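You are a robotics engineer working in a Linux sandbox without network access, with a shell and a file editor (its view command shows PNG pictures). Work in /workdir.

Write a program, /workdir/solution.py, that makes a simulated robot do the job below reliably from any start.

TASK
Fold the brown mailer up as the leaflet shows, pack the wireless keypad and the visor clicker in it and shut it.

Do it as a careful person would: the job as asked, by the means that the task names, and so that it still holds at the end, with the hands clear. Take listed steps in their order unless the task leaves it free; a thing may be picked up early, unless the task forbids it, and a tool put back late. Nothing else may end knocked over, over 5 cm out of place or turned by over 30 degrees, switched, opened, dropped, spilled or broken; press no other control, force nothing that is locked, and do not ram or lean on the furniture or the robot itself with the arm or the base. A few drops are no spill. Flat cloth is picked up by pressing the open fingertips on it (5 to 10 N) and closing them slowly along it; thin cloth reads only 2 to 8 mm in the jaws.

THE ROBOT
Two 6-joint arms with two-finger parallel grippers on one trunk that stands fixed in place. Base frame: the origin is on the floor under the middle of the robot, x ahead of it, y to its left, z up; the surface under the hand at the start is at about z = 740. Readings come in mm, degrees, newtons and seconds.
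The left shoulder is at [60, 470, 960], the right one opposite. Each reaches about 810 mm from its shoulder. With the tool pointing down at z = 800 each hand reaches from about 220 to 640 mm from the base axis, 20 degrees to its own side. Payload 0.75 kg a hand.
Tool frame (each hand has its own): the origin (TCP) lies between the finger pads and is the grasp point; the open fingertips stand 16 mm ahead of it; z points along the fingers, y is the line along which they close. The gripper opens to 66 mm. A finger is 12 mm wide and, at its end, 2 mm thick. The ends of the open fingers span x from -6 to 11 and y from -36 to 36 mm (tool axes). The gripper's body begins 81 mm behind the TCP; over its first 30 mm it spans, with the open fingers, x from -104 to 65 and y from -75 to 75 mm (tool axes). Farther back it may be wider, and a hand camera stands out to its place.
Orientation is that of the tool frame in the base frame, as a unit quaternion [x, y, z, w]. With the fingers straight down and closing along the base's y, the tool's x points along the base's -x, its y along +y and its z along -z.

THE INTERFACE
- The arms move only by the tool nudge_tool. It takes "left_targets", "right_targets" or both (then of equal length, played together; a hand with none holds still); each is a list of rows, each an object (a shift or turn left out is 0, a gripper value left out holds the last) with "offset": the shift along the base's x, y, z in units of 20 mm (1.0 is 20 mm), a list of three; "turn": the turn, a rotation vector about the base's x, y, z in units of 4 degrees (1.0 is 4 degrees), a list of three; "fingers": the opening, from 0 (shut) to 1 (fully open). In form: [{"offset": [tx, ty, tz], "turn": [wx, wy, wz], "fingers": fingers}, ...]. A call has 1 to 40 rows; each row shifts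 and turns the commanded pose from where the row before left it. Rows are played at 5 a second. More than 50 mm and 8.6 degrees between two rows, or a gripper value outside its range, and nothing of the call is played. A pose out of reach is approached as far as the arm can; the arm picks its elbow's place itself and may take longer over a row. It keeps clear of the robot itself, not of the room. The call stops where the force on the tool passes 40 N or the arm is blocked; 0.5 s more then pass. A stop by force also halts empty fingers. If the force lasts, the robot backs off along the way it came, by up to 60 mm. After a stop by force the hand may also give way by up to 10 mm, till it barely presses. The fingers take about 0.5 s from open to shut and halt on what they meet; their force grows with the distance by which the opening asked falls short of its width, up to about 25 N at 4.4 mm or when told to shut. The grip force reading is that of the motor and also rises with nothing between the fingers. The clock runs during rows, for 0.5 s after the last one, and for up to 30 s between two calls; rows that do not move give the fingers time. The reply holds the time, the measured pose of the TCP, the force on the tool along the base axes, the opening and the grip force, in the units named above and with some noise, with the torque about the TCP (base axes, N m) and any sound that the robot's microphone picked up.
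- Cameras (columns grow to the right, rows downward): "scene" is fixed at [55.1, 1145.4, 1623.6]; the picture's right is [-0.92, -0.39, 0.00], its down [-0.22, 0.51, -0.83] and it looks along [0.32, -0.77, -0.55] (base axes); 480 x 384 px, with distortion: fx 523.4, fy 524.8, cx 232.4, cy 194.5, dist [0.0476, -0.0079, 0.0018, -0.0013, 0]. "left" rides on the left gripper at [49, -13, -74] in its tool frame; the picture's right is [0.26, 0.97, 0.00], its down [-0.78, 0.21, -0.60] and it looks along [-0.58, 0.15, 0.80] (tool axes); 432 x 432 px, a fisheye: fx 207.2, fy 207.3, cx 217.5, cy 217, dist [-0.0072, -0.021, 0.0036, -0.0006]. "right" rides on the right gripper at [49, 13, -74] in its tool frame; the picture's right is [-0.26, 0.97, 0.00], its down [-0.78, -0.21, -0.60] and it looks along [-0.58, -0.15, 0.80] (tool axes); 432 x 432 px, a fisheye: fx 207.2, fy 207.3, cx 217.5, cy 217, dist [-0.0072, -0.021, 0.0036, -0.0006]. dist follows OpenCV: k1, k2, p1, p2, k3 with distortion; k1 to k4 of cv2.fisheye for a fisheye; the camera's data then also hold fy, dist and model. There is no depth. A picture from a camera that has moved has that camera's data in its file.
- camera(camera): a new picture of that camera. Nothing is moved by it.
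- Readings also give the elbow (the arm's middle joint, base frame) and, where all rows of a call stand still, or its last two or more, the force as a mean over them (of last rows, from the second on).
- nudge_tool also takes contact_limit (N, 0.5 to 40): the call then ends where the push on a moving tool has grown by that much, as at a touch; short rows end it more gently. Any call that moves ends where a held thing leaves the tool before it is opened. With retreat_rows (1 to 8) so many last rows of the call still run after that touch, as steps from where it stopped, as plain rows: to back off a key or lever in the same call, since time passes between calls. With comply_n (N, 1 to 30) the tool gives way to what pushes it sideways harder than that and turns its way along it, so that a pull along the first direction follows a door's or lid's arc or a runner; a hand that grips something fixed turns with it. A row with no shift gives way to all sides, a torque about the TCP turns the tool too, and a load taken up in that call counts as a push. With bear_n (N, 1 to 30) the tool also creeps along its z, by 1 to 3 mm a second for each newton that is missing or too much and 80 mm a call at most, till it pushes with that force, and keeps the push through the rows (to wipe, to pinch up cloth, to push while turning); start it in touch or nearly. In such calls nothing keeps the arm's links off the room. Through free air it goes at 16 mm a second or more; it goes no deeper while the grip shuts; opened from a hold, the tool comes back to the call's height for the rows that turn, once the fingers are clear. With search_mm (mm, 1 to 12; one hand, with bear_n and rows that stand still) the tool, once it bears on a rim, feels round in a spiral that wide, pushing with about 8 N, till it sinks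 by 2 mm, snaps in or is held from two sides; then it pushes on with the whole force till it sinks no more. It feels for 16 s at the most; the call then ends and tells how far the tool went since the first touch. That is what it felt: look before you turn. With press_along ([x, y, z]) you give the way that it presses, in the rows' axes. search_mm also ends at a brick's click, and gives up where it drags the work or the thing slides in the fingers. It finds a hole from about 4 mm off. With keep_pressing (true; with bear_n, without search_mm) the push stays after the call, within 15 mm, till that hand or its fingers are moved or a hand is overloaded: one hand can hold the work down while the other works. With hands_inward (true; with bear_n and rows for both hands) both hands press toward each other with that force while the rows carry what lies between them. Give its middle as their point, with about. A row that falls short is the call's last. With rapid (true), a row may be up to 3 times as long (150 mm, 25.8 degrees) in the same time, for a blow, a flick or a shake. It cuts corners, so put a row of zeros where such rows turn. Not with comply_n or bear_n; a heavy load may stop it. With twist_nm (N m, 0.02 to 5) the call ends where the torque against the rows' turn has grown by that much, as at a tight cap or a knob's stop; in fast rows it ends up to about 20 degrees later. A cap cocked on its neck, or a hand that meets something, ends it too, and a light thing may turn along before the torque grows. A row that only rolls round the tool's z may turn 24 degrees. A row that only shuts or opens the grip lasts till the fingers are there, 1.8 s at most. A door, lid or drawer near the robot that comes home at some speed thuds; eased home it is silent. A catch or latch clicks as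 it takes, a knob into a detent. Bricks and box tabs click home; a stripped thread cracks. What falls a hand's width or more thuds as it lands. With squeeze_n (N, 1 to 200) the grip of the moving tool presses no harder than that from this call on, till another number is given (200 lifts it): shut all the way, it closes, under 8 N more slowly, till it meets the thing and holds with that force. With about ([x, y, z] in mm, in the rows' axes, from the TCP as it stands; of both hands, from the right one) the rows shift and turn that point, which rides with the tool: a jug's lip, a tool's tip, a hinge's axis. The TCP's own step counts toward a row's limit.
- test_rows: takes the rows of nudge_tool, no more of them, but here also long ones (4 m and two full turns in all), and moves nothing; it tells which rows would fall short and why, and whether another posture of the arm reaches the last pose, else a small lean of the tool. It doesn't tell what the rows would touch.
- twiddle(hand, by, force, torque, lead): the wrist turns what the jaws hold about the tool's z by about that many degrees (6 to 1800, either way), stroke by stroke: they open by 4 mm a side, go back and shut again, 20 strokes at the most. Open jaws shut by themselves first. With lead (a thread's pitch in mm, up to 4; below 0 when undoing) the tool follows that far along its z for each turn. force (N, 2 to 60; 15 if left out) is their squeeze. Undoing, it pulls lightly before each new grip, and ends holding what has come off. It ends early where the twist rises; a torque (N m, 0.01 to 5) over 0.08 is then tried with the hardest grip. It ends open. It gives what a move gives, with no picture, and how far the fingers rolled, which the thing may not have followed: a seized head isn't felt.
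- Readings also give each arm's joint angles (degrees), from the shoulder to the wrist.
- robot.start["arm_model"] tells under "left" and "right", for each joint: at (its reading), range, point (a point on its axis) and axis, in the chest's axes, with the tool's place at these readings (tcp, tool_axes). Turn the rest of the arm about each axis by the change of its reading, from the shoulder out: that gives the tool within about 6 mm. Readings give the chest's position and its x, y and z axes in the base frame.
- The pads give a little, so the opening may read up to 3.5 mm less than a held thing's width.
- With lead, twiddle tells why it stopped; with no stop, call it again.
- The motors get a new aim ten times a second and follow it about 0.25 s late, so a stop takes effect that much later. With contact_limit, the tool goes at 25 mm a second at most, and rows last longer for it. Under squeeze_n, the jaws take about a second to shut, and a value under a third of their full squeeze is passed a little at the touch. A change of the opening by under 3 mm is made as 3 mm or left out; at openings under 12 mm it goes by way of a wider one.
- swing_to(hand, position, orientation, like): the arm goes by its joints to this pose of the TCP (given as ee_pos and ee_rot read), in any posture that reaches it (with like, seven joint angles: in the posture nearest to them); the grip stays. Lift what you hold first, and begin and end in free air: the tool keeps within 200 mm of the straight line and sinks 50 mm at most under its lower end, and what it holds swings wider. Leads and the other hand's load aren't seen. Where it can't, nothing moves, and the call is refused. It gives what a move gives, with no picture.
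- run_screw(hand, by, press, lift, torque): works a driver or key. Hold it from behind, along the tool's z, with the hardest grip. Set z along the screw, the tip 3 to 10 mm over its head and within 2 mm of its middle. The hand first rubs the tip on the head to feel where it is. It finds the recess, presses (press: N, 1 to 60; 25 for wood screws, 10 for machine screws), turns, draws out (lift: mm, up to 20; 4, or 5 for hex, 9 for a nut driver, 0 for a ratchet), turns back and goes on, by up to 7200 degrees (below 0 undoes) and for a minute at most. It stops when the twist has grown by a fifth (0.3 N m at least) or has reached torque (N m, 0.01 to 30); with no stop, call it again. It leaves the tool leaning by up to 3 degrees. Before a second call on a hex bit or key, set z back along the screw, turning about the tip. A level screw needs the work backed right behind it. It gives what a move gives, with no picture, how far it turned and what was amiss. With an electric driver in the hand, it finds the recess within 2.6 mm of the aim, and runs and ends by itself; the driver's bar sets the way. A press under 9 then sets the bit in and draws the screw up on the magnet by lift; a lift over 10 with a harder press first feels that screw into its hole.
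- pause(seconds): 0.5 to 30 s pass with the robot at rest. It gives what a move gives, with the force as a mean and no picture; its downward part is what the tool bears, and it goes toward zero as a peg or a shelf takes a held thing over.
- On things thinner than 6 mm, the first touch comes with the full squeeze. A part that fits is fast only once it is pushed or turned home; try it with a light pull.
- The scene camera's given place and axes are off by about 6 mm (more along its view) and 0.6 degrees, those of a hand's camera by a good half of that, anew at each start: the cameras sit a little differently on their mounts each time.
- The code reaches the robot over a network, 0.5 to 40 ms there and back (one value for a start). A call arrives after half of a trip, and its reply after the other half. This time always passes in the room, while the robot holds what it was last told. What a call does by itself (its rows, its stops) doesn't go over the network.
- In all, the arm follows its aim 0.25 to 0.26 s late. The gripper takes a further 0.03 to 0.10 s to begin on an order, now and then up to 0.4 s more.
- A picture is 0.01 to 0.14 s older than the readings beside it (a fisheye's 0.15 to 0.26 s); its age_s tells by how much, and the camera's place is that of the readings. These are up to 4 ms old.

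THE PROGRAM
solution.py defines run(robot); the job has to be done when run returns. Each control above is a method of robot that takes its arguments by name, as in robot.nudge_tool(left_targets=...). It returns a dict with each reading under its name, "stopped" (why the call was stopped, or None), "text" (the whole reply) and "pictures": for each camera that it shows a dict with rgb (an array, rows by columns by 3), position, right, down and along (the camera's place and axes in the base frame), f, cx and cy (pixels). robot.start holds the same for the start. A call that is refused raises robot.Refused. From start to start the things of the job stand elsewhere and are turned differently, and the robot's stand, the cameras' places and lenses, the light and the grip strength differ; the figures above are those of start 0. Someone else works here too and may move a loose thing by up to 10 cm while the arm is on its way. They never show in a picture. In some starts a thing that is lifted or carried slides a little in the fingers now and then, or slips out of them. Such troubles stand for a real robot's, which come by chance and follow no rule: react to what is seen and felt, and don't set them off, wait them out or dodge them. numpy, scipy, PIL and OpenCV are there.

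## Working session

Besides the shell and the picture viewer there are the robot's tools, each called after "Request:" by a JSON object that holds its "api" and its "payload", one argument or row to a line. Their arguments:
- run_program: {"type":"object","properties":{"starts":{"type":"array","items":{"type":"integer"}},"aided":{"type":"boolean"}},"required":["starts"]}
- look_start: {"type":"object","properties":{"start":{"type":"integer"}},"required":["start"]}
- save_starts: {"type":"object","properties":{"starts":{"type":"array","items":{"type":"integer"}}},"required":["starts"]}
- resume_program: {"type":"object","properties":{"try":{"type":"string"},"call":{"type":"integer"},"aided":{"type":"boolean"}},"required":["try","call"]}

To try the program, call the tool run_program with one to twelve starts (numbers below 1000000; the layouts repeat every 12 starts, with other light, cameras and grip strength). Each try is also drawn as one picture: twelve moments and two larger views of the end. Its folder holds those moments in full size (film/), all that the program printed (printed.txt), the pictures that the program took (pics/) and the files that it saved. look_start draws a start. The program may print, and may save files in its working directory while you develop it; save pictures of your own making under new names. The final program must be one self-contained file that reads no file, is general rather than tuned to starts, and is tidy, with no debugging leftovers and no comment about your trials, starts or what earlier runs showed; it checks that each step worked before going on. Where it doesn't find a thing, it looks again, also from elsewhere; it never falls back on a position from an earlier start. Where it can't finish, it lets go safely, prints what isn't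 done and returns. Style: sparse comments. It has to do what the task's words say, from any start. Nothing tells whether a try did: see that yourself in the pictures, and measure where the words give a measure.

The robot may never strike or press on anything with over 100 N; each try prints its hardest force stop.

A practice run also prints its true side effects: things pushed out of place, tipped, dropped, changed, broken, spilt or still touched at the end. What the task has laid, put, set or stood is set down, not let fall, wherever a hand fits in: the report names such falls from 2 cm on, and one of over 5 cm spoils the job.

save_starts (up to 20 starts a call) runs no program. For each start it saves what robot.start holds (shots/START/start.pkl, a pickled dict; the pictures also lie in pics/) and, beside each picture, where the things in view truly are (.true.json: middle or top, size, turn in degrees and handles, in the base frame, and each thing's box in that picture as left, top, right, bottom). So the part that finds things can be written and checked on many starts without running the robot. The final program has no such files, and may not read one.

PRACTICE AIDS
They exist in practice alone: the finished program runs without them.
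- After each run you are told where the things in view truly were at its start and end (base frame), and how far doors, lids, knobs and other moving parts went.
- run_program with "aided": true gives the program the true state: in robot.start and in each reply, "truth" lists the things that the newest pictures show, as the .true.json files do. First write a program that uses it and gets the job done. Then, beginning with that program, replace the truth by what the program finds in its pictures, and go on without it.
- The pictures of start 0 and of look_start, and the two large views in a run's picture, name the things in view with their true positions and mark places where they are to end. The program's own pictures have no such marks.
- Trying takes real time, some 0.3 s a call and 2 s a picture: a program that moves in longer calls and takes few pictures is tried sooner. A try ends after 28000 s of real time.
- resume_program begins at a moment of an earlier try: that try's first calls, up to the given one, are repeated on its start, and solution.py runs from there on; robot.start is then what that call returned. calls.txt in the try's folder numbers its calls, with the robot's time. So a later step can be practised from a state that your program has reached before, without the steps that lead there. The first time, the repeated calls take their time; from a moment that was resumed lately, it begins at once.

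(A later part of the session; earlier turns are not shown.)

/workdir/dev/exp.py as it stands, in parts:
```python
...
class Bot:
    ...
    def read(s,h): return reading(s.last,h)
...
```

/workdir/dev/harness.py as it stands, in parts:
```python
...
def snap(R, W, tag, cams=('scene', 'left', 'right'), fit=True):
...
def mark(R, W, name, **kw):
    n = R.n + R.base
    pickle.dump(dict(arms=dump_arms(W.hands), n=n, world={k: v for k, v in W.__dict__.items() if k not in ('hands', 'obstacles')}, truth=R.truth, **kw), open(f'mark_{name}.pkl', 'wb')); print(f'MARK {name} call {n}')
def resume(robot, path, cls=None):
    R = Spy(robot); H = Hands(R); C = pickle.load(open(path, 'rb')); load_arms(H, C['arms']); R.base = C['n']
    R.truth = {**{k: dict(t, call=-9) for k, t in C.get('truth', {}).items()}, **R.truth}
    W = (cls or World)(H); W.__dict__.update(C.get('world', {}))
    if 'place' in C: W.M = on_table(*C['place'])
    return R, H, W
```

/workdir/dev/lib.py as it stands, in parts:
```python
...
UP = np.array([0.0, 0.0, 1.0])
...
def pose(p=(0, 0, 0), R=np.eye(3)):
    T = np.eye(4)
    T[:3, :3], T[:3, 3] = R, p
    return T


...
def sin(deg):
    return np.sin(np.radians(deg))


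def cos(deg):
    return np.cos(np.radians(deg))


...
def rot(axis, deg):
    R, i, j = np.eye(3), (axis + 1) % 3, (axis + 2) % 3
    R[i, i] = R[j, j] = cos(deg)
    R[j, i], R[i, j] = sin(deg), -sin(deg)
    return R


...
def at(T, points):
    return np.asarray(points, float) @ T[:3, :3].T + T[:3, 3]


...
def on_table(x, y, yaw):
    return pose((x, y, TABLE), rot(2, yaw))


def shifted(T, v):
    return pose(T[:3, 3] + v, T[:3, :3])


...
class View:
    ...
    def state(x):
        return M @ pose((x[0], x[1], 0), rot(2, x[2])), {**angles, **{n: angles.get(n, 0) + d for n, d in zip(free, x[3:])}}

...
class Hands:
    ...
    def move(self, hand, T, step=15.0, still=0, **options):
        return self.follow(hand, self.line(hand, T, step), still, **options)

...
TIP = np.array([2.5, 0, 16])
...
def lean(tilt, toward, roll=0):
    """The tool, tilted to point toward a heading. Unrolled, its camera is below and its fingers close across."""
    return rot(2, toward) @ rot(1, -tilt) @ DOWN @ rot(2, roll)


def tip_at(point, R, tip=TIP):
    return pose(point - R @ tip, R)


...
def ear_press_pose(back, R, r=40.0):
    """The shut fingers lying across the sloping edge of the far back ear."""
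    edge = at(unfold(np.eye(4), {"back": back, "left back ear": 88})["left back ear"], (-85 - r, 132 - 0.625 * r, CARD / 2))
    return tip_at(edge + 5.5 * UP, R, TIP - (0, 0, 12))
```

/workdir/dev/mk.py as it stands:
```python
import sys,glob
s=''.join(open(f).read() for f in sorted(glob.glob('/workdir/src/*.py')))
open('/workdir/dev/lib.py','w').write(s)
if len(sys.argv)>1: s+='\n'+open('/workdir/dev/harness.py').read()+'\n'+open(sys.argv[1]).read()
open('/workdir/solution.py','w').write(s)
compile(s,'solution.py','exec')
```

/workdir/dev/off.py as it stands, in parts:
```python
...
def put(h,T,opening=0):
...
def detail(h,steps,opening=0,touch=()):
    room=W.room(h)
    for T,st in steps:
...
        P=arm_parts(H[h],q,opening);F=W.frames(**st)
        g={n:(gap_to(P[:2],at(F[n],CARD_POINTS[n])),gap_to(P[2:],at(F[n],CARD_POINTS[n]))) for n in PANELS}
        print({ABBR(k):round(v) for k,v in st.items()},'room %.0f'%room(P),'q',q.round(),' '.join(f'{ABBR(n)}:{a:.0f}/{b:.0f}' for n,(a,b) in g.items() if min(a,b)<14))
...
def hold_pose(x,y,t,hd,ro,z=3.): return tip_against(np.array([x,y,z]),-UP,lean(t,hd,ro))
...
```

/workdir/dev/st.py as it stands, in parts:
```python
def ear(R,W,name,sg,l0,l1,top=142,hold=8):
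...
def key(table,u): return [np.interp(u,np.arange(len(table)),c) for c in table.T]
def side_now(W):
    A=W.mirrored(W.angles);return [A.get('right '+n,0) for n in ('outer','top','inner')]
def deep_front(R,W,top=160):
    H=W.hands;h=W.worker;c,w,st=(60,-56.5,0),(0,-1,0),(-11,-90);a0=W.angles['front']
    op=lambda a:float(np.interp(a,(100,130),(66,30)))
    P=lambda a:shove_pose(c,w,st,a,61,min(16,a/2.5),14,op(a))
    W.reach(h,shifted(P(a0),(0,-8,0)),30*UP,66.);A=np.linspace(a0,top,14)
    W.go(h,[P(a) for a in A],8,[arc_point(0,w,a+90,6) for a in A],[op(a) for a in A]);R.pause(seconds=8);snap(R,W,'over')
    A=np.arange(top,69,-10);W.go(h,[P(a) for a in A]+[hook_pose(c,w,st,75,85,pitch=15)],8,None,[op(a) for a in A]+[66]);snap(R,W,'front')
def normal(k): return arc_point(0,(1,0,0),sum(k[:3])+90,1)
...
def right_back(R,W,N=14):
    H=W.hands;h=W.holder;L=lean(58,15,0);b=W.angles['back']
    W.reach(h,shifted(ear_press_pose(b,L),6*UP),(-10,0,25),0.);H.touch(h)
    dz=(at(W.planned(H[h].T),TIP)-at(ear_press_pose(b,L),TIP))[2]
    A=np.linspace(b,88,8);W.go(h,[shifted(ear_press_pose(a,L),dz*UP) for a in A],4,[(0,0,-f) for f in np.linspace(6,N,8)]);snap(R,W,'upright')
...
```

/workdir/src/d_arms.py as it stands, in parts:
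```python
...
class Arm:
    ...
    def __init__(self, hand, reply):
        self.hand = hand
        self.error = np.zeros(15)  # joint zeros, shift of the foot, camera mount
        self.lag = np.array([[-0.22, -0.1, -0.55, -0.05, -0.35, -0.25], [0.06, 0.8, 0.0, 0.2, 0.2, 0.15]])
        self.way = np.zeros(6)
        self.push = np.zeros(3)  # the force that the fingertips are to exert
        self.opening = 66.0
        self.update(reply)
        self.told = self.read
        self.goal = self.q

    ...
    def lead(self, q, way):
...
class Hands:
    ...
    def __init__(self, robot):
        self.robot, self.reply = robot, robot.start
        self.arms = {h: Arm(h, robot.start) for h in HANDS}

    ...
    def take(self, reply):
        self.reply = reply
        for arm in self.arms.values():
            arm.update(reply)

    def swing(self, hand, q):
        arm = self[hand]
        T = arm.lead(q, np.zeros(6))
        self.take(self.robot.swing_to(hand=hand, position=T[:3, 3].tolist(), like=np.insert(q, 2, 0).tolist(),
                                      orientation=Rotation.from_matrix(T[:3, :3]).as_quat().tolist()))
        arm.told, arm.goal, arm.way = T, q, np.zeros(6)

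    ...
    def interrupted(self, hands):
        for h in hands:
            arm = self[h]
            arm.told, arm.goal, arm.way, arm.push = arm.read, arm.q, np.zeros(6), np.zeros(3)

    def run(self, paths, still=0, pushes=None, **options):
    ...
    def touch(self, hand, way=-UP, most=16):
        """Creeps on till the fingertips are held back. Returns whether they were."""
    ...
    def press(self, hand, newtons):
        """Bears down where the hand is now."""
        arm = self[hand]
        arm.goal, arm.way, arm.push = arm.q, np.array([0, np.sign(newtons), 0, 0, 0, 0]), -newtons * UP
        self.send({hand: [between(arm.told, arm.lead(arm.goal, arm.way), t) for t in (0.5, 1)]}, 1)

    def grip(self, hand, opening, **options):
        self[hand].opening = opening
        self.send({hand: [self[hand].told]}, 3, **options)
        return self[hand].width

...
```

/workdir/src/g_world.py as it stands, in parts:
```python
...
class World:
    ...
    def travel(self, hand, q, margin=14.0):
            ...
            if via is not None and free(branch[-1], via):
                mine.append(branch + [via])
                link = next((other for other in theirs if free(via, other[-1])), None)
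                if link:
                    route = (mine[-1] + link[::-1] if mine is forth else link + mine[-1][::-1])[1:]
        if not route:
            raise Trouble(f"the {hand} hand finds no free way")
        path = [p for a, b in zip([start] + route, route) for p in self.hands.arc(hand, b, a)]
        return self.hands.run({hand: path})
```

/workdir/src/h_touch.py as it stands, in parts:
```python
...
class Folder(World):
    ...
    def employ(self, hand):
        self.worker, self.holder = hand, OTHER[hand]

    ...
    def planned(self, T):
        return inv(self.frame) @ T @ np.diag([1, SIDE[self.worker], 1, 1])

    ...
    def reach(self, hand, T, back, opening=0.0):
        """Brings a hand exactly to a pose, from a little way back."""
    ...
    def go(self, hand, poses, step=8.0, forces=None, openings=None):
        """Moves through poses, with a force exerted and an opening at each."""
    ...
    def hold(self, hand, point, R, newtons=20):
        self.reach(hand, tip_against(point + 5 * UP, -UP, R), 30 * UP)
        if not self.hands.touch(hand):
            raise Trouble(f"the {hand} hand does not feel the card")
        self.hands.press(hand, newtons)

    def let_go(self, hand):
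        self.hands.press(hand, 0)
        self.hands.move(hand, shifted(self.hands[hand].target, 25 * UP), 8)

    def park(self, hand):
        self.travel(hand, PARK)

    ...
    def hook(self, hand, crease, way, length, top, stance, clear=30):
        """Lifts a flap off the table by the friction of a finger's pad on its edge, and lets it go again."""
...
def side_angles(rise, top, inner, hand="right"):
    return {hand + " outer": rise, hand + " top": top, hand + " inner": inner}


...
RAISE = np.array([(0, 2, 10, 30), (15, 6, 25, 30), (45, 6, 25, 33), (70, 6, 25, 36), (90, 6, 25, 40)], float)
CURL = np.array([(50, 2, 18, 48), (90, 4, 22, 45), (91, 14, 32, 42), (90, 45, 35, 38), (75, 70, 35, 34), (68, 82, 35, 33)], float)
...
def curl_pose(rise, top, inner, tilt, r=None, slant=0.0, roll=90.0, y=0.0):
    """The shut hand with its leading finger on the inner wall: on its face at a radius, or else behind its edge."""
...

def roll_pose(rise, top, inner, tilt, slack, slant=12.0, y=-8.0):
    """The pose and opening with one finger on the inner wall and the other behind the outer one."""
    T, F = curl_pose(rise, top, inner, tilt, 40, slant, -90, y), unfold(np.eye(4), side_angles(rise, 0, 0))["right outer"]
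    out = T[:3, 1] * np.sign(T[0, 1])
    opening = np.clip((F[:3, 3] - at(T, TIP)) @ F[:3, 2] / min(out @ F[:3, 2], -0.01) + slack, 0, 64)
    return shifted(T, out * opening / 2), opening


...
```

```bash
cd /workdir && cat dev/off.py dev/t8.py && grep -n -i "out of reach" -r runs/048_start55/calls.txt | head -3; sed -n '405,409p' runs/048_start55/calls.txt | cut -c1-300
```

```text
import sys;sys.path.insert(0,'/workdir/dev')
exec(open('/workdir/dev/lib.py').read());exec(open('/workdir/dev/harness.py').read())
class Fake:
    start=pickle.load(open('/workdir/shots/55/start.pkl','rb'));Refused=Exception
H=Hands(Fake);W=Folder(H);W.M=on_table(370,-25,-90)
for h in HANDS: H[h].goal=PARK.copy()
def put(h,T,opening=0):
    H[h].goal=H[h].solve(W.placed(T),3);H[h].opening=opening;assert H[h].goal is not None
def detail(h,steps,opening=0,touch=()):
    room=W.room(h)
    for T,st in steps:
        q=H[h].solve(W.placed(T),3)
        if q is None: print(st,'unreachable',H[h].postures(W.placed(T))[:1]);continue
        P=arm_parts(H[h],q,opening);F=W.frames(**st)
        g={n:(gap_to(P[:2],at(F[n],CARD_POINTS[n])),gap_to(P[2:],at(F[n],CARD_POINTS[n]))) for n in PANELS}
        print({ABBR(k):round(v) for k,v in st.items()},'room %.0f'%room(P),'q',q.round(),' '.join(f'{ABBR(n)}:{a:.0f}/{b:.0f}' for n,(a,b) in g.items() if min(a,b)<14))
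def rank(h,options,plan,opening=0,touch=(),n=8):
    room=W.room(h);r=sorted([(W.rate(h,plan(o),opening,touch,room),i,o) for i,o in enumerate(options)],key=lambda t:(-t[0],t[1]))
    print(h,' '.join(f'{o}:{g:.0f}' for g,i,o in r[:n]));return r[0][2]
from itertools import product
from scipy.optimize import differential_evolution as de
W.M=on_table(378,-25,-90)
def hold_pose(x,y,t,hd,ro,z=3.): return tip_against(np.array([x,y,z]),-UP,lean(t,hd,ro))
def design(bounds,make,holder='left',it=20,pop=8,cost=lambda v:0,cap=16):
    """make(v) -> (holder pose, holder touch, [(steps, opening, touch)...])"""
    h=OTHER[holder]
    def score(v,show=False):
        T,ht,strokes=make(v);H[h].goal=PARK;g=30
        if T is not None:
            states=[(T,st) for steps,_,_ in strokes for _,st in steps]
            g=W.rate(holder,states,0,ht)
            if show: detail(holder,[states[0],states[-1]])
            if g<-50: return 100
            put(holder,T)
        else: H[holder].goal=PARK
        for steps,w,touch in strokes:
            g=min(g,W.rate(h,steps,w,touch))
            if show: detail(h,steps,w)
        return -max(min(g,cap+.1*(g-cap)),-90)+cost(v)
    r=de(score,bounds,maxiter=it,popsize=pop,seed=1,polish=False,tol=0);print('best',r.x.round(),round(-r.fun,1));score(r.x,True);return r.x
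exec(open('/workdir/dev/off.py').read())
W.angles={'back':90,'front':90,'left back ear':90,'left front ear':90}
E={'right back ear':90,'right front ear':90}
put('left',hold_pose(-18,-15,24,0,177))
for tab,r in ((RAISE,None),(CURL,15)):
  for k in tab:
    T=curl_pose(*k,r);print(k,at(T,TIP),end=' ');detail('right',[(T,{**E,**side_angles(*k[:3])})],0)
H['left'].goal=PARK
for k in ROLL:
    T,w=roll_pose(*k);print(k,at(T,TIP),round(w),end=' ');detail('right',[(T,{**E,**side_angles(*k[:3])})],w)
405 591.6 s camera
406 591.7 s camera
407 596.6 s nudge_tool
408 598.1 s nudge_tool
409 599.0 s nudge_tool
```

```bash
cd /workdir && python3 - <<'E'
s=open('src/d_arms.py').read()
s=s.replace("""            arm.told, arm.goal, arm.way, arm.push = arm.read, arm.q, np.zeros(6), np.zeros(3)
""","""            arm.goal, arm.way, arm.push, arm.lost = arm.q, np.zeros(6), np.zeros(3), True
            arm.told = arm.lead(arm.goal, arm.way)
""")
s=s.replace("        self.opening = 66.0\n","        self.opening = 66.0\n        self.lost = False  # whether a stop has left the commanded pose in doubt\n")
s=s.replace("arm.told, arm.goal, arm.way = T, q, np.zeros(6)","arm.told, arm.goal, arm.way, arm.lost = T, q, np.zeros(6), False")
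s=s.replace("        self.robot, self.reply = robot, robot.start\n","        self.robot, self.reply, self.clicks = robot, robot.start, 0\n")
s=s.replace("        self.reply = reply\n        for arm","        self.reply = reply\n        self.clicks += reply[\"text\"].count(\"click\")\n        for arm")
open('src/d_arms.py','w').write(s)
s=open('src/g_world.py').read()
s=s.replace("        return self.hands.run({hand: path})","        self.hands.run({hand: path})\n        if arm.lost:\n            self.hands.swing(hand, q)")
open('src/g_world.py','w').write(s)
s=open('src/h_touch.py').read()
s=s.replace("def roll_pose(rise, top, inner, tilt, slack, slant=12.0, y=-8.0):","def roll_pose(rise, top, inner, tilt, slack, r=46.0, slant=12.0, y=-8.0):").replace("curl_pose(rise, top, inner, tilt, 40, slant, -90, y)","curl_pose(rise, top, inner, tilt, r, slant, -90, y)")
open('src/h_touch.py','w').write(s)
E
cat > dev/s2.py <<'E'
exec(open('/workdir/dev/st.py').read())
BEND=np.array([(90,6,25,40),(91,8,50,38),(91,10,80,32),(91,12,100,24)],float)
ROLL1=np.array([(50,5,50,14,40),(70,8,60,14,22),(88,10,75,14,6),(90,12,90,14,1),(90,15,108,10,0),(90,28,120,5,0),(90,58,122,0,0)],float)
ROLL2=np.array([(50,42,18,14,40),(68,55,30,14,22),(86,70,35,14,6),(90,75,45,12,1),(90,78,57,8,0),(90,78,72,4,0),(90,68,112,0,0)],float)
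def side_hook(R,W):
    for k in range(3):
        W.hook(W.worker,(153,0,0),(1,0,0),62,50,(0,90));snap(R,W,'hooked')
        if sum(side_now(W))>12: break
    T=curl_pose(*side_now(W),30);W.reach(W.worker,shifted(T,(8,0,0)),(10,0,30),0.)
    u0=0.3+np.clip((sum(side_now(W))-12)/34,0,1)
    W.go(W.worker,[T]+[curl_pose(*key(RAISE,u)) for u in np.linspace(u0,4,16)],6)
def bend1(R,W):
    H=W.hands;h=W.worker;side_hook(R,W);snap(R,W,'raise')
    K=[key(BEND,u) for u in np.linspace(0,3,10)];W.go(h,[curl_pose(*k,46) for k in K],5,[normal(k)*4 for k in K]);R.pause(seconds=6);print(state(W,h));snap(R,W,'bend')
    W.go(h,[curl_pose(*k,46) for k in K[::-2]]+[curl_pose(70,4,35,40,46),curl_pose(45,4,35,40,46),shifted(curl_pose(45,4,35,40,46),(20,0,10))]);snap(R,W,'bent')
def bend2(R,W,r1=15):
    H=W.hands;h=W.worker;side_hook(R,W);R.pause(seconds=4)
    W.go(h,[curl_pose(*key(RAISE,u)) for u in np.linspace(4,1.7,8)]+[shifted(curl_pose(*key(RAISE,1.7)),(25,0,0))]);snap(R,W,'raised')
    k=side_now(W);T=curl_pose(*k,48,r1);W.reach(h,shifted(T,-6*normal(k)),(45,0,10),0.);u0=max(0.1,(k[0]-50)/40)
    K=[key(CURL,u) for u in np.linspace(u0,4,17)]
    W.go(h,[curl_pose(*k,r1) for k in K],4,[normal(k)*(4 if i<4 else 9) for i,k in enumerate(K)]);R.pause(seconds=8);snap(R,W,'curl')
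    T=W.planned(H[h].target);W.go(h,[shifted(T,(12,0,12)),shifted(T,(60,0,25))],5);snap(R,W,'curled')
def roll2(R,W,TAB,r):
    H=W.hands;h=W.worker;k=side_now(W)
    T,w=roll_pose(*k,14,40,r);n=normal(k)
    W.reach(h,shifted(T,-8*n),-20*n+15*UP,w);u0=float(np.interp(sum(k)+15,TAB[:,:3].sum(1),np.arange(len(TAB))))
    W.go(h,[T]);off=np.zeros(3)
    for u1 in (2,3,4,5,6):
        S=[roll_pose(*key(TAB,u),r) for u in np.linspace(u0,u1,int((u1-u0)*4)+2)[1:]];u0=u1
        if not W.go(h,[shifted(s[0],off) for s in S],6,None,[s[1] for s in S]): W.go(h,[shifted(S[-1][0],off)],6,None,[S[-1][1]])
        print(state(W,h));snap(R,W,f'u{u1}',('scene',h))
        if u1==5: off=off+UP*np.clip((at(H[h].T,TIP)-at(H[h].target,TIP))[2],-3,8)
    print(H.grip(h,0));R.pause(seconds=3);snap(R,W,'pinch',('scene',h))
def rocked(T,delta,width):
    corner=np.array([90,0,62.]);d=62-at(T,TIP)[2];S=pose(corner,rot(1,-delta))@pose(-corner)
    return S@shifted(T,(-((width+d*sin(delta))/cos(delta)-width)/2,0,0))
def seat2(R,W):
    H=W.hands;h=W.worker;T=W.planned(H[h].T);w0=H[h].width
    W.go(h,[T],8,[-12*UP]);print(state(W,h));snap(R,W,'down',('scene',h))
    for d in (5,10,15,20):
        W.go(h,[rocked(T,d,w0)],3,[-12*UP]);R.pause(seconds=1);print(state(W,h));snap(R,W,f'rock{d}',('scene',h))
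        if side_now(W)[1]>84 and sum(side_now(W))>266: break
    W.go(h,[rocked(T,d,w0)]);H.grip(h,40);W.go(h,[shifted(rocked(T,d/2,w0),15*UP),shifted(T,65*UP)]);snap(R,W,'out',('scene',h))
def top_pose(y,L=(45,180,90)): return tip_at(np.array([76.,y,66.]),lean(*L))
def press_top(R,W):
    H=W.hands;h=W.worker
    for y in (0,):
        W.reach(h,shifted(top_pose(y),6*UP),(10,0,15),0.);H.touch(h);print(state(W,h))
        for N in (15,28):
            H.press(h,N);R.pause(seconds=1);snap(R,W,f'top{N}',('scene',h))
        W.let_go(h)
E
cat > dev/e8.py <<'E'
exec(open('/workdir/dev/s2.py').read())
def ears(R,W):
    ear(R,W,'right back ear',1,(52,175,40),(46,158,40))
    ear(R,W,'right front ear',-1,(50,177,58),(50,177,62))
def run(robot):
    R,H,W=resume(robot,'/workdir/runs/038_start55/mark_front.pkl',Folder);R.base-=1
    W.hold('left',np.array([-15,33,3.]),lean(30,37,140),22);snap(R,W,'held');deep_front(R,W);W.park('right');W.let_go('left');W.park('left')
    for h in ('left','right'):
        W.employ(h)
        W.hold(W.holder,np.array([-18,-15,3.]),lean(24,0,177),20)
        ears(R,W)
        if h=='left': W.park(h);W.let_go(W.holder);W.park(W.holder)
    bend1(R,W);W.park(W.worker)
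    W.let_go(W.holder);W.park(W.holder);snap(R,W,'free');mark(R,W,'curled')
    right_back(R,W,9);roll2(R,W,ROLL1,46);seat2(R,W)
    if sum(side_now(W))>262: press_top(R,W)
    W.let_go(W.holder);W.park(W.worker);W.park(W.holder);snap(R,W,'end');mark(R,W,'side')
    if sum(side_now(W))<262: return
    W.employ('left');W.hold(W.holder,np.array([-18,-15,3.]),lean(24,0,177),20)
    bend2(R,W);roll2(R,W,ROLL2,48);seat2(R,W)
    if sum(side_now(W))>262: press_top(R,W)
    W.let_go(W.holder);W.park(W.worker);W.park(W.holder);snap(R,W,'end');mark(R,W,'sides')
E
cat > dev/t8.py <<'E'
exec(open('/workdir/dev/off.py').read());exec(open('/workdir/dev/s2.py').read())
W.M=on_table(384,-34,-90)
W.angles={'back':88,'front':88,'left back ear':90,'left front ear':90,**side_angles(90,90,90,'left')}
E={'right back ear':90,'right front ear':90}
put('left',hold_pose(-18,-15,24,0,177))
detail('left',[(hold_pose(-18,-15,24,0,177),{})])
for k in BEND:
    T=curl_pose(*k,46);print(k,at(T,TIP),end=' ');detail('right',[(T,{**E,**side_angles(*k[:3])})],0)
for tab,r in ((ROLL1,46),(ROLL2,48)):
  for k in tab:
    T,w=roll_pose(*k,r);print(k,at(T,TIP),round(w),end=' ');detail('right',[(T,{**E,**side_angles(*k[:3])})],w)
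for d in (10,20): detail('right',[(rocked(T,d,9),{**E,**side_angles(90,80,100)})],20)
detail('right',[(top_pose(0),{**E,**side_angles(90,80,100)})],0)
E
python3 dev/mk.py dev/e8.py && timeout 100 python3 dev/t8.py
```

```text
{} room 30 q [ 52.  47.  79.  25.  37. 127.] floor:2/30 front:16/14 back:30/12 lid:30/-2 Lfe:13/18 Lbe:12/19 Ltop:8/15 Linner:8/15 Lwing:30/-0
[90.  6. 25. 40.] [ 66.9   0.  108.2] {'Rbe': 90, 'Rfe': 90, 'Router': 90, 'Rtop': 6, 'Rinner': 25} room 30 q [ 35.  23. 108.  58.  38.  -9.] Rinner:2/30
[91.  8. 50. 38.] [47.7  0.  94.2] {'Rbe': 90, 'Rfe': 90, 'Router': 91, 'Rtop': 8, 'Rinner': 50} room 30 q [ 38.  27. 104.  55.  37.  -4.] Rinner:1/30
[91. 10. 80. 32.] [40.1  0.  69.9] {'Rbe': 90, 'Rfe': 90, 'Router': 91, 'Rtop': 10, 'Rinner': 80} room 30 q [ 41.  30. 100.  44.  35.   7.] tuck:30/13 Rinner:1/30
[ 91.  12. 100.  24.] [42.9  0.  52.5] {'Rbe': 90, 'Rfe': 90, 'Router': 91, 'Rtop': 12, 'Rinner': 100} room 30 q [43. 33. 96. 29. 38. 22.] lid:30/5 tuck:30/2 Rinner:1/30 Rwing:30/8
[50.  5. 50. 14. 40.] [154.1  -8.   90.4] 64 {'Rbe': 90, 'Rfe': 90, 'Router': 50, 'Rtop': 5, 'Rinner': 50} room 30 q [  41.   14.  118.    5.   30. -142.] Rinner:2/30
[70.  8. 60. 14. 22.] [110.6  -8.   89.1] 64 {'Rbe': 90, 'Rfe': 90, 'Router': 70, 'Rtop': 8, 'Rinner': 60} room 30 q [  46.   19.  111.    2.   32. -134.] Rinner:2/30
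[88. 10. 75. 14.  6.] [71.1 -8.  69.6] 55 {'Rbe': 90, 'Rfe': 90, 'Router': 88, 'Rtop': 10, 'Rinner': 75} room 30 q [  49.   25.  104.   -0.   32. -129.] Rfe:13/30 Router:7/30 Rtop:7/30 Rinner:3/30
[90. 12. 90. 14.  1.] [66.4 -8.  54.9] 51 {'Rbe': 90, 'Rfe': 90, 'Router': 90, 'Rtop': 12, 'Rinner': 90} room 29 q [  50.   28.  104.   -1.   30. -128.] Rfe:5/30 Rbe:9/30 Router:3/30 Rtop:6/30 Rinner:3/30
[ 90.  15. 108.  10.   0.] [68.6 -8.  41.5] 43 {'Rbe': 90, 'Rfe': 90, 'Router': 90, 'Rtop': 15, 'Rinner': 108} room 15 q [  51.   30.  102.   -6.   33. -124.] Rfe:5/30 Rbe:8/30 Router:2/30 Rtop:6/30 Rinner:3/30
[ 90.  28. 120.   5.   0.] [74.8 -8.  28.9] 31 {'Rbe': 90, 'Rfe': 90, 'Router': 90, 'Rtop': 28, 'Rinner': 120} room 5 q [  52.   33.   99.  -11.   37. -120.] Rfe:5/30 Rbe:8/30 Router:2/30 Rtop:5/30 Rinner:3/30
[ 90.  58. 122.   0.   0.] [85.5 -8.  20. ] 9 {'Rbe': 90, 'Rfe': 90, 'Router': 90, 'Rtop': 58, 'Rinner': 122} room 8 q [  53.   35.   98.  -15.   41. -117.] Rfe:4/30 Rbe:6/30 Router:2/30 Rtop:2/30 Rinner:1/30
[50. 42. 18. 14. 40.] [145.3  -8.   92.5] 64 {'Rbe': 90, 'Rfe': 90, 'Router': 50, 'Rtop': 42, 'Rinner': 18} room 30 q [  42.   15.  116.    4.   31. -140.] Rinner:2/30
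[68. 55. 30. 14. 22.] [98.4 -8.  78.6] 64 {'Rbe': 90, 'Rfe': 90, 'Router': 68, 'Rtop': 55, 'Rinner': 30} room 30 q [  47.   21.  109.    1.   31. -133.] Rinner:3/30
[86. 70. 35. 14.  6.] [68.9 -8.  49.9] 62 {'Rbe': 90, 'Rfe': 90, 'Router': 86, 'Rtop': 70, 'Rinner': 35} room 26 q [  50.   28.  105.   -1.   29. -128.] Rfe:12/30 Router:7/30 Rtop:11/30 Rinner:2/30
[90. 75. 45. 12.  1.] [65.2 -8.  35.9] 53 {'Rbe': 90, 'Rfe': 90, 'Router': 90, 'Rtop': 75, 'Rinner': 45} room 12 q [  51.   31.  103.   -4.   30. -125.] Rfe:5/30 Rbe:9/30 Router:3/30 Rtop:9/30 Rinner:2/30
[90. 78. 57.  8.  0.] [68.3 -8.  27.8] 44 {'Rbe': 90, 'Rfe': 90, 'Router': 90, 'Rtop': 78, 'Rinner': 57} room 3 q [  52.   33.  100.   -8.   34. -121.] Rfe:5/30 Rbe:8/30 Router:2/30 Rtop:7/30 Rinner:3/30
[90. 78. 72.  4.  0.] [73.2 -8.  21.8] 34 {'Rbe': 90, 'Rfe': 90, 'Router': 90, 'Rtop': 78, 'Rinner': 72} room 2 q [  52.   34.   98.  -12.   38. -119.] Rfe:5/30 Rbe:8/30 Router:1/30 Rtop:4/30 Rinner:3/30
[ 90.  68. 112.   0.   0.] [85.3 -8.  16.9] 9 {'Rbe': 90, 'Rfe': 90, 'Router': 90, 'Rtop': 68, 'Rinner': 112} room 8 q [  53.   35.   98.  -15.   41. -117.] floor:13/30 Rfe:4/30 Rbe:7/30 Router:2/30 Rtop:2/30 Rinner:1/30
{'Rbe': 90, 'Rfe': 90, 'Router': 90, 'Rtop': 80, 'Rinner': 100} room -7 q [  55.   39.   90.  -19.   53. -114.] floor:10/30 front:11/20 Rfe:5/30 Rbe:8/30 Router:3/30 Rtop:3/30 Rinner:2/30
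{'Rbe': 90, 'Rfe': 90, 'Router': 90, 'Rtop': 80, 'Rinner': 100} room 0 q [  57.   45.   82.  -23.   66. -113.] floor:8/30 front:8/16 Rfe:1/30 Rbe:7/30 Router:-2/30 Rtop:-2/30 Rinner:-1/30
{'Rbe': 90, 'Rfe': 90, 'Router': 90, 'Rtop': 80, 'Rinner': 100} room 30 q [ 32.  29. 112.  76.  38. -31.] Router:6/30 Rtop:3/30 Rinner:3/30
```

```bash
cd /workdir && python3 - <<'E'
s=open('dev/s2.py').read()
s=s.replace("(91,10,80,32),(91,12,100,24)","(91,10,80,36),(91,12,100,34)")
s+='''
def clamp_pose(z=40,y=-8,slant=14): return tip_at(np.array([-85.,y,z]),rot(0,slant)@lean(0,0,90))
def clamp(R,W):
    H=W.hands;h=W.holder;W.reach(h,clamp_pose(),40*UP,36.);print('clamp',H.grip(h,0));H.press(h,10);snap(R,W,'clamped')
def unclamp(R,W):
    H=W.hands;h=W.holder;H.press(h,0);H.grip(h,36);H.move(h,shifted(H[h].target,45*UP))
'''
open('dev/s2.py','w').write(s)
s=open('dev/e8.py').read()
s=s.replace("W.employ('left');W.hold(W.holder,np.array([-18,-15,3.]),lean(24,0,177),20)","W.employ('left');clamp(R,W)")
s=s.replace("    W.let_go(W.holder);W.park(W.worker);W.park(W.holder);snap(R,W,'end');mark(R,W,'sides')","    unclamp(R,W);W.park(W.worker);W.park(W.holder);snap(R,W,'end');mark(R,W,'sides')")
open('dev/e8.py','w').write(s)
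s=open('dev/t8.py').read()
a=s.index("put('left'");b=s.index("for k in BEND")
s=s[:a]+"""
T=clamp_pose() if sys.argv[1]=='c' else ear_press_pose(88,lean(58,15,0))
put('left',T,9);detail('left',[(T,{})],9)
"""+s[b:]
open('dev/t8.py','w').write(s)
E
python3 dev/mk.py dev/e8.py && timeout 100 python3 dev/t8.py c | sed "s/'Rbe': 90, 'Rfe': 90, //" && timeout 100 python3 dev/t8.py e | sed "s/'Rbe': 90, 'Rfe': 90, //" | sed -n '1p;10,12p;20,22p'
```

```text
{} room 30 q [  58.   40.   82.  -15.   51. -113.] Lfe:4/30 Lbe:8/30 Louter:1/30 Ltop:1/30 Linner:1/30
[90.  6. 25. 40.] [ 66.9   0.  108.2] {'Router': 90, 'Rtop': 6, 'Rinner': 25} room 30 q [ 35.  23. 108.  58.  38.  -9.] Rinner:2/30
[91.  8. 50. 38.] [47.7  0.  94.2] {'Router': 91, 'Rtop': 8, 'Rinner': 50} room 30 q [ 38.  27. 104.  55.  37.  -4.] Rinner:1/30
[91. 10. 80. 36.] [40.1  0.  69.9] {'Router': 91, 'Rtop': 10, 'Rinner': 80} room 30 q [ 39.  30. 103.  53.  34.  -2.] Rinner:1/30 Rwing:30/14
[ 91.  12. 100.  34.] [42.9  0.  52.5] {'Router': 91, 'Rtop': 12, 'Rinner': 100} room 29 q [ 40.  32. 102.  52.  33.  -1.] Rtop:9/30 Rinner:0/30 Rwing:30/3
[50.  5. 50. 14. 40.] [154.1  -8.   90.4] 64 {'Router': 50, 'Rtop': 5, 'Rinner': 50} room 30 q [  41.   14.  118.    5.   30. -142.] Rinner:2/30
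[70.  8. 60. 14. 22.] [110.6  -8.   89.1] 64 {'Router': 70, 'Rtop': 8, 'Rinner': 60} room 30 q [  46.   19.  111.    2.   32. -134.] Rinner:2/30
[88. 10. 75. 14.  6.] [71.1 -8.  69.6] 55 {'Router': 88, 'Rtop': 10, 'Rinner': 75} room 22 q [  49.   25.  104.   -0.   32. -129.] Rfe:13/30 Router:7/30 Rtop:7/30 Rinner:3/30
[90. 12. 90. 14.  1.] [66.4 -8.  54.9] 51 {'Router': 90, 'Rtop': 12, 'Rinner': 90} room 20 q [  50.   28.  104.   -1.   30. -128.] Rfe:5/30 Rbe:9/30 Router:3/30 Rtop:6/30 Rinner:3/30
[ 90.  15. 108.  10.   0.] [68.6 -8.  41.5] 43 {'Router': 90, 'Rtop': 15, 'Rinner': 108} room 16 q [  51.   30.  102.   -6.   33. -124.] Rfe:5/30 Rbe:8/30 Router:2/30 Rtop:6/30 Rinner:3/30
[ 90.  28. 120.   5.   0.] [74.8 -8.  28.9] 31 {'Router': 90, 'Rtop': 28, 'Rinner': 120} room 15 q [  52.   33.   99.  -11.   37. -120.] Rfe:5/30 Rbe:8/30 Router:2/30 Rtop:5/30 Rinner:3/30
[ 90.  58. 122.   0.   0.] [85.5 -8.  20. ] 9 {'Router': 90, 'Rtop': 58, 'Rinner': 122} room 19 q [  53.   35.   98.  -15.   41. -117.] Rfe:4/30 Rbe:6/30 Router:2/30 Rtop:2/30 Rinner:1/30
[50. 42. 18. 14. 40.] [145.3  -8.   92.5] 64 {'Router': 50, 'Rtop': 42, 'Rinner': 18} room 30 q [  42.   15.  116.    4.   31. -140.] Rinner:2/30
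[68. 55. 30. 14. 22.] [98.4 -8.  78.6] 64 {'Router': 68, 'Rtop': 55, 'Rinner': 30} room 30 q [  47.   21.  109.    1.   31. -133.] Rinner:3/30
[86. 70. 35. 14.  6.] [68.9 -8.  49.9] 62 {'Router': 86, 'Rtop': 70, 'Rinner': 35} room 20 q [  50.   28.  105.   -1.   29. -128.] Rfe:12/30 Router:7/30 Rtop:11/30 Rinner:2/30
[90. 75. 45. 12.  1.] [65.2 -8.  35.9] 53 {'Router': 90, 'Rtop': 75, 'Rinner': 45} room 14 q [  51.   31.  103.   -4.   30. -125.] Rfe:5/30 Rbe:9/30 Router:3/30 Rtop:9/30 Rinner:2/30
[90. 78. 57.  8.  0.] [68.3 -8.  27.8] 44 {'Router': 90, 'Rtop': 78, 'Rinner': 57} room 14 q [  52.   33.  100.   -8.   34. -121.] Rfe:5/30 Rbe:8/30 Router:2/30 Rtop:7/30 Rinner:3/30
[90. 78. 72.  4.  0.] [73.2 -8.  21.8] 34 {'Router': 90, 'Rtop': 78, 'Rinner': 72} room 12 q [  52.   34.   98.  -12.   38. -119.] Rfe:5/30 Rbe:8/30 Router:1/30 Rtop:4/30 Rinner:3/30
[ 90.  68. 112.   0.   0.] [85.3 -8.  16.9] 9 {'Router': 90, 'Rtop': 68, 'Rinner': 112} room 18 q [  53.   35.   98.  -15.   41. -117.] floor:13/30 Rfe:4/30 Rbe:7/30 Router:2/30 Rtop:2/30 Rinner:1/30
{'Router': 90, 'Rtop': 80, 'Rinner': 100} room 8 q [  55.   39.   90.  -19.   53. -114.] floor:10/30 front:11/20 Rfe:5/30 Rbe:8/30 Router:3/30 Rtop:3/30 Rinner:2/30
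{'Router': 90, 'Rtop': 80, 'Rinner': 100} room 18 q [  57.   45.   82.  -23.   66. -113.] floor:8/30 front:8/16 Rfe:1/30 Rbe:7/30 Router:-2/30 Rtop:-2/30 Rinner:-1/30
{'Router': 90, 'Rtop': 80, 'Rinner': 100} room 30 q [ 32.  29. 112.  76.  38. -31.] Router:6/30 Rtop:3/30 Rinner:3/30
{} room 30 q [  40.   37.  110.  122.   35. -148.] Lfe:13/30 Lbe:-1/30 Louter:-4/30 Ltop:-3/30 Linner:-2/30
[ 90.  15. 108.  10.   0.] [68.6 -8.  41.5] 43 {'Router': 90, 'Rtop': 15, 'Rinner': 108} room 30 q [  51.   30.  102.   -6.   33. -124.] Rfe:5/30 Rbe:8/30 Router:2/30 Rtop:6/30 Rinner:3/30
[ 90.  28. 120.   5.   0.] [74.8 -8.  28.9] 31 {'Router': 90, 'Rtop': 28, 'Rinner': 120} room 30 q [  52.   33.   99.  -11.   37. -120.] Rfe:5/30 Rbe:8/30 Router:2/30 Rtop:5/30 Rinner:3/30
[ 90.  58. 122.   0.   0.] [85.5 -8.  20. ] 9 {'Router': 90, 'Rtop': 58, 'Rinner': 122} room 30 q [  53.   35.   98.  -15.   41. -117.] Rfe:4/30 Rbe:6/30 Router:2/30 Rtop:2/30 Rinner:1/30
{'Router': 90, 'Rtop': 80, 'Rinner': 100} room 30 q [  55.   39.   90.  -19.   53. -114.] floor:10/30 front:11/20 Rfe:5/30 Rbe:8/30 Router:3/30 Rtop:3/30 Rinner:2/30
{'Router': 90, 'Rtop': 80, 'Rinner': 100} room 30 q [  57.   45.   82.  -23.   66. -113.] floor:8/30 front:8/16 Rfe:1/30 Rbe:7/30 Router:-2/30 Rtop:-2/30 Rinner:-1/30
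{'Router': 90, 'Rtop': 80, 'Rinner': 100} room 30 q [ 32.  29. 112.  76.  38. -31.] Router:6/30 Rtop:3/30 Rinner:3/30
```

Request:
{"api": "resume_program", "payload": {
  "try": "038_start55",
  "call": 307,
  "aided": true
}}

```text
start 55: the program ran to its end; ended at 756 s after 212 calls; force stops 0; side effects: none; picture: runs/050_start55/film.png
truly, at the start (base frame, mm): brown mailer middle [315.0, 5.0, 741.0], turned -84.0 degrees; wireless keypad middle [530.0, -281.0, 749.0], turned -144.0 degrees; brown mailer inside top [319.0, 5.0, 743.0], turned -84.0 degrees; visor clicker middle [429.0, 254.0, 748.0], turned 108.0 degrees; brown mailer right back ear middle [411.0, -96.0, 741.0], turned to 0.0 degrees (shut 90.0, open 0.0); brown mailer right wall top middle [330.0, -148.0, 741.0], turned to 0.0 degrees (shut 90.0, open 0.0); brown mailer right inner wall middle [333.0, -181.0, 741.0], turned to 0.0 degrees (shut 90.0, open 0.0); brown mailer right outer wall middle [327.0, -114.0, 741.0], turned to -0.0 degrees (shut 90.0, open 0.0); brown mailer right lid wing middle [497.0, -77.0, 741.0], turned to 0.0 degrees (shut 90.0, open 0.0); brown mailer right front ear middle [240.0, -113.0, 741.0], turned to -0.0 degrees (shut 90.0, open 0.0); brown mailer back wall middle [401.0, 13.0, 741.0], turned to -0.0 degrees (shut 90.0, open 0.0); brown mailer lid middle [486.0, 22.0, 741.0], turned to -0.0 degrees (shut 90.0, open 0.0); brown mailer front wall middle [228.0, -4.0, 741.0], turned to 0.0 degrees (shut 90.0, open 0.0); brown mailer left outer wall middle [303.0, 123.0, 741.0], turned to -0.0 degrees (shut 90.0, open 0.0); brown mailer left front ear middle [219.0, 105.0, 741.0], turned to -0.0 degrees (shut 90.0, open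 0.0); brown mailer left wall top middle [300.0, 157.0, 741.0], turned to 0.0 degrees (shut 90.0, open 0.0)
truly, at the end (base frame, mm): brown mailer middle [384.0, -35.0, 741.0], turned -91.0 degrees; wireless keypad middle [344.0, -420.0, 749.0], turned -144.0 degrees; brown mailer inside top [388.0, -36.0, 743.0], turned -91.0 degrees; visor clicker middle [429.0, 254.0, 748.0], turned 108.0 degrees; brown mailer right lid wing middle [469.0, -137.0, 854.0], turned to -1.3 degrees (shut 90.0, open 0.0); brown mailer right wall top middle [382.0, -162.0, 793.0], turned to 33.5 degrees (shut 90.0, open 0.0); brown mailer right inner wall middle [382.0, -133.0, 806.0], turned to 76.4 degrees (shut 90.0, open 0.0); brown mailer tuck flap middle [491.0, -38.0, 933.0], turned to -0.0 degrees (shut 90.0, open 0.0); brown mailer left lid wing middle [472.0, 62.0, 854.0], turned to 0.0 degrees (shut 90.0, open 0.0); brown mailer right outer wall middle [382.0, -143.0, 766.0], turned to 51.8 degrees (shut 90.0, open 0.0); brown mailer right back ear middle [422.0, -124.0, 776.0], turned to 83.9 degrees (shut 90.0, open 0.0); mailer leaflet middle [659.0, 360.0, 873.0], turned -89.0 degrees; brown mailer left inner wall middle [388.0, 151.0, 743.0], turned to -0.1 degrees (shut 90.0, open 0.0); brown mailer right front ear middle [351.0, -121.0, 771.0], turned to 87.9 degrees (shut 90.0, open 0.0); brown mailer lid middle [470.0, -37.0, 854.0], turned to -1.0 degrees (shut 90.0, open 0.0); brown mailer left wall top middle [388.0, 117.0, 742.0], turned to 0.4 degrees (shut 90.0, open 0.0)
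truly, parts that move: brown mailer right back ear turns from 90 (shut) to 0 (open) degrees: 0 at the start, 0 to 142.2 on the way, 83.9 at the end; brown mailer right wall top turns from 90 (shut) to 0 (open) degrees: 0 at the start, -0.6 to 61 on the way, 33.5 at the end; brown mailer right inner wall turns from 90 (shut) to 0 (open) degrees: 0 at the start, 0 to 136.9 on the way, 76.4 at the end; brown mailer right outer wall turns from 90 (shut) to 0 (open) degrees: -0 at the start, -0.1 to 90.6 on the way, 51.8 at the end; brown mailer right lid wing turns from 90 (shut) to 0 (open) degrees: 0 at the start, -3.1 to 0 on the way, -1.3 at the end; brown mailer right front ear turns from 90 (shut) to 0 (open) degrees: -0 at the start, -76.3 to 148.2 on the way, 87.9 at the end; brown mailer back wall turns from 90 (shut) to 0 (open) degrees: -0 at the start, -0 to 92.5 on the way, 76 at the end; brown mailer lid turns from 90 (shut) to 0 (open) degrees: -0 at the start, -1 to -0 on the way, -1 at the end
[11] held: box=381,-37,-91 back=74 front=85 Lfe=-8 Ltop=1 lid=-1 Rbe=6 Rfe=-8 Rwing=-1 Rtop=1 
[20] over: front=160 Lfe=-76 Ltop=0 Rfe=-76 
[24] front: front=96 Lfe=-43 Rfe=-43 
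[51] ear: box=381,-36,-91 back=66 Lbe=82 
[61] ear: box=381,-37,-91 front=90 Lfe=84 
[90] ear: box=382,-38,-91 back=65 Rbe=84 
[100] ear: front=88 Rfe=88 
touch [218.    1.    1.4]
in [214.2   2.2   1.5] [17.  -4.3  9.1]
up [36.7  2.3 51.1] 62.905334024932365
[118] hooked: Rinner=19 Rtop=0 
[127] raise: Rbe=86 Rfe=89 Rinner=36 Router=84 Rtop=9 
r tip [43.6 -2.4 49.2] aim [42.9 -0.  52.5] F [ 4.2 -4.3  4.4] w 0.0
[132] bend: Rbe=89 Rinner=109 Router=88 Rtop=11 
[136] bent: lid=0 Rbe=84 Rfe=88 Rinner=54 Router=39 Rtop=-1 
[143] free:  
MARK curled call 450
[156] upright: box=384,-39,-91 back=92 Lbe=80 Rbe=88 
r tip [73.  -8.  70.5] aim [71.1 -8.  69.6] F [ 7.1 -4.5  4.2] w 56.3
[164] u2: box=384,-38,-91 Rbe=89 Rinner=91 Rwing=-3 Router=78 Rtop=5 
r tip [67.7 -6.1 56.4] aim [66.4 -8.  54.9] F [ 5.5 -1.9  5.5] w 51.5
[167] u3: Lbe=81 Rfe=89 Rinner=102 Router=85 
r tip [68.7 -6.2 44.6] aim [68.6 -8.  41.5] F [ 6.6 -2.2  4. ] w 43.4
[170] u4: box=385,-37,-91 Lbe=82 Rinner=116 Router=88 Rtop=7 
r tip [72.6 -7.7 32. ] aim [74.8 -8.  28.9] F [ 5.  -3.5  3. ] w 29.4
[173] u5: box=385,-36,-91 Rbe=90 Rfe=90 Rinner=137 Router=90 Rtop=10 
r tip [78.  -8.3 29.6] aim [85.5 -8.  23.1] F [ 3.5 -4.9  7.1] w 14.6
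[176] u6: front=89 Lbe=83 Rinner=131 Router=91 Rtop=37 
9.0
[180] pinch: Lbe=84 Rinner=122 Router=90 Rtop=58 
r tip [82.1 -8.4 28.1] aim [81.5 -8.7 28.6] F [-1.   2.5 -1.1] w 8.1
[183] down: Rinner=121 
r tip [82.4 -9.5 27.6] aim [83.  -8.7 27.9] F [ 5.9 -3.9 15.3] w 8.4
[187] rock5: box=384,-36,-91 Lbe=83 Rinner=120 Rtop=60 
r tip [85.  -6.7 27. ] aim [84.5 -8.7 27.1] F [ 7.3 -1.4 13.1] w 10.1
[191] rock10: back=91 Rinner=119 
r tip [87.3 -6.9 26.6] aim [86.  -8.7 26.3] F [ 9.7 -1.8 14.7] w 13.7
[195] rock15: Lbe=84 Rtop=61 
r tip [88.6 -7.4 26.1] aim [87.5 -8.7 25.5] F [11.3 -4.9 15. ] w 17.4
[199] rock20: box=384,-35,-91 
[204] out: back=92 Louter=1 Rinner=103 Rtop=48 
[212] end: back=76 Lbe=82 lid=-1 Rbe=84 Rfe=88 Rinner=76 Rwing=-1 Router=52 Rtop=34 
MARK side call 519
```

```bash
cd /workdir && python3 - <<'E'
s=open('dev/s2.py').read()
s+='''
ROLL3=np.array([(50,42,18,14,40),(68,55,30,14,22),(86,72,35,12,6),(90,82,40,6,2),(90,88,48,0,1),(90,90,56,-5,4)],float)
def roll3(R,W,TAB=ROLL3,r=48):
    H=W.hands;h=W.worker;k=side_now(W)
    T,w=roll_pose(*k,14,40,r);n=normal(k)
    W.reach(h,shifted(T,-8*n),-20*n+15*UP,w);u0=float(np.interp(sum(k)+15,TAB[:,:3].sum(1),np.arange(len(TAB))))
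    W.go(h,[T])
    for u1 in (2,3,5):
        S=[roll_pose(*key(TAB,u),r) for u in np.linspace(u0,u1,int((u1-u0)*4)+2)[1:]];u0=u1
        if not W.go(h,[s[0] for s in S],6,None,[s[1] for s in S]): W.go(h,[S[-1][0]],6,None,[S[-1][1]])
        print(state(W,h));snap(R,W,f'u{u1}',('scene',h))
    R.pause(seconds=8);snap(R,W,'wait',('scene',h))
    T,w=S[-1];out=T[:3,1]*np.sign(T[0,1]);T=shifted(T,UP*np.clip((at(H[h].T,TIP)-at(H[h].target,TIP))[2],-3,8))
    for O in (np.linspace(w,22,4)[1:],(18,14,11)): 
        W.go(h,[shifted(T,out*(w-o)/2) for o in O],3,None,O);print(state(W,h));snap(R,W,'close',('scene',h))
    print(H.grip(h,0));snap(R,W,'pinch',('scene',h))
def seated(W): return side_now(W)[1]>78 and sum(side_now(W))>266
def seat3(R,W):
    H=W.hands;h=W.worker
    def done(tag):
        print(state(W,h));snap(R,W,tag,('scene',h));return seated(W)
    T=W.planned(H[h].T)
    if H[h].width>14.5:
        for d in (-4,-8):
            W.go(h,[rocked(T,d,H[h].width)],3);done(f'unjam{d}')
        T=W.planned(H[h].T)
    for sq,N in ((200,0),(10,20),(200,30),(7,16),(14,30)):
        if N:
            H.grip(h,0,squeeze_n=sq);R.pause(seconds=1);done(f'sq{sq}');H.press(h,N);R.pause(seconds=2)
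        if done(f'N{N}'): break
        H.press(h,0)
    H.press(h,0);H.grip(h,40,squeeze_n=200);W.go(h,[shifted(T,65*UP)]);snap(R,W,'out',('scene',h))
'''
open('dev/s2.py','w').write(s)
s=open('dev/e8.py').read()
s=s.replace("bend1(R,W);","bend2(R,W);").replace("roll2(R,W,ROLL1,46);seat2(R,W)","roll3(R,W);seat3(R,W)").replace("roll2(R,W,ROLL2,48);seat2(R,W)","roll3(R,W);seat3(R,W)")
open('dev/e8.py','w').write(s)
s=open('dev/t8.py').read()
s=s.replace("((ROLL1,46),(ROLL2,48))","((ROLL3,48),)").replace("for k in BEND:","for k in CURL:").replace("curl_pose(*k,46)","curl_pose(*k,15)")
open('dev/t8.py','w').write(s)
E
python3 dev/mk.py dev/e8.py && timeout 100 python3 dev/t8.py c | sed "s/'Rbe': 90, 'Rfe': 90, //"
```

```text
{} room 30 q [  58.   40.   82.  -15.   51. -113.] Lfe:4/30 Lbe:8/30 Louter:1/30 Ltop:1/30 Linner:1/30
[50.  2. 18. 48.] [139.8   0.   65.7] {'Router': 50, 'Rtop': 2, 'Rinner': 18} room 30 q [ 23.  27. 120.  79.  44. -43.] Rtop:14/30 Rinner:2/30
[90.  4. 22. 45.] [84.2  0.  82. ] {'Router': 90, 'Rtop': 4, 'Rinner': 22} room 30 q [ 31.  26. 113.  73.  39. -28.] Rtop:11/30 Rinner:3/30
[91. 14. 32. 42.] [77.2  0.  79. ] {'Router': 91, 'Rtop': 14, 'Rinner': 32} room 30 q [ 33.  27. 111.  68.  37. -21.] Rtop:11/30 Rinner:2/30
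[90. 45. 35. 38.] [69.   0.  71.3] {'Router': 90, 'Rtop': 45, 'Rinner': 35} room 30 q [ 36.  28. 108.  60.  35. -12.] Rtop:9/30 Rinner:2/30
[75. 70. 35. 34.] [83.5  0.  65.7] {'Router': 75, 'Rtop': 70, 'Rinner': 35} room 30 q [ 35.  27. 108.  53.  35.  -6.] Rfe:14/30 Rbe:13/30 Rtop:8/30 Rinner:2/30
[68. 82. 35. 33.] [90.1  0.  61.6] {'Router': 68, 'Rtop': 82, 'Rinner': 35} room 30 q [ 35.  27. 109.  51.  35.  -6.] Rfe:12/30 Rbe:12/30 Router:13/30 Rtop:7/30 Rinner:1/30
[50. 42. 18. 14. 40.] [145.3  -8.   92.5] 64 {'Router': 50, 'Rtop': 42, 'Rinner': 18} room 30 q [  42.   15.  116.    4.   31. -140.] Rinner:2/30
[68. 55. 30. 14. 22.] [98.4 -8.  78.6] 64 {'Router': 68, 'Rtop': 55, 'Rinner': 30} room 30 q [  47.   21.  109.    1.   31. -133.] Rinner:3/30
[86. 72. 35. 12.  6.] [69.  -8.  49.1] 61 {'Router': 86, 'Rtop': 72, 'Rinner': 35} room 18 q [  50.   29.  103.   -3.   32. -126.] Rfe:12/30 Router:8/30 Rtop:10/30 Rinner:2/30
[90. 82. 40.  6.  2.] [66.  -8.  36.4] 52 {'Router': 90, 'Rtop': 82, 'Rinner': 40} room 8 q [  52.   32.   98.  -10.   38. -120.] Rfe:7/30 Rbe:10/30 Router:4/30 Rtop:6/30 Rinner:2/30
[90. 88. 48.  0.  1.] [69.  -8.  29.1] 44 {'Router': 90, 'Rtop': 88, 'Rinner': 48} room 2 q [  54.   35.   94.  -14.   44. -117.] Rfe:6/30 Rbe:9/30 Router:3/30 Rtop:3/30 Rinner:3/30
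[90. 90. 56. -5.  4.] [73.7 -8.  25.1] 41 {'Router': 90, 'Rtop': 90, 'Rinner': 56} room -3 q [  55.   38.   91.  -17.   50. -115.] Rfe:6/30 Rbe:10/30 Router:2/30 Rtop:2/30 Rinner:3/30
{'Router': 90, 'Rtop': 80, 'Rinner': 100} room 6 q [  57.   43.   82.  -21.   62. -114.] front:12/19 Rfe:-6/30 Rbe:6/30 Router:-5/30 Rtop:-8/30 Rinner:-5/30
{'Router': 90, 'Rtop': 80, 'Rinner': 100} room -2 q [  59.   49.   73.  -24.   74. -114.] floor:11/30 front:8/15 Rfe:-6/30 Rbe:6/30 Router:-3/30 Rtop:-8/30 Rinner:-8/30
{'Router': 90, 'Rtop': 80, 'Rinner': 100} room 30 q [ 32.  29. 112.  76.  38. -31.] Router:6/30 Rtop:3/30 Rinner:3/30
```

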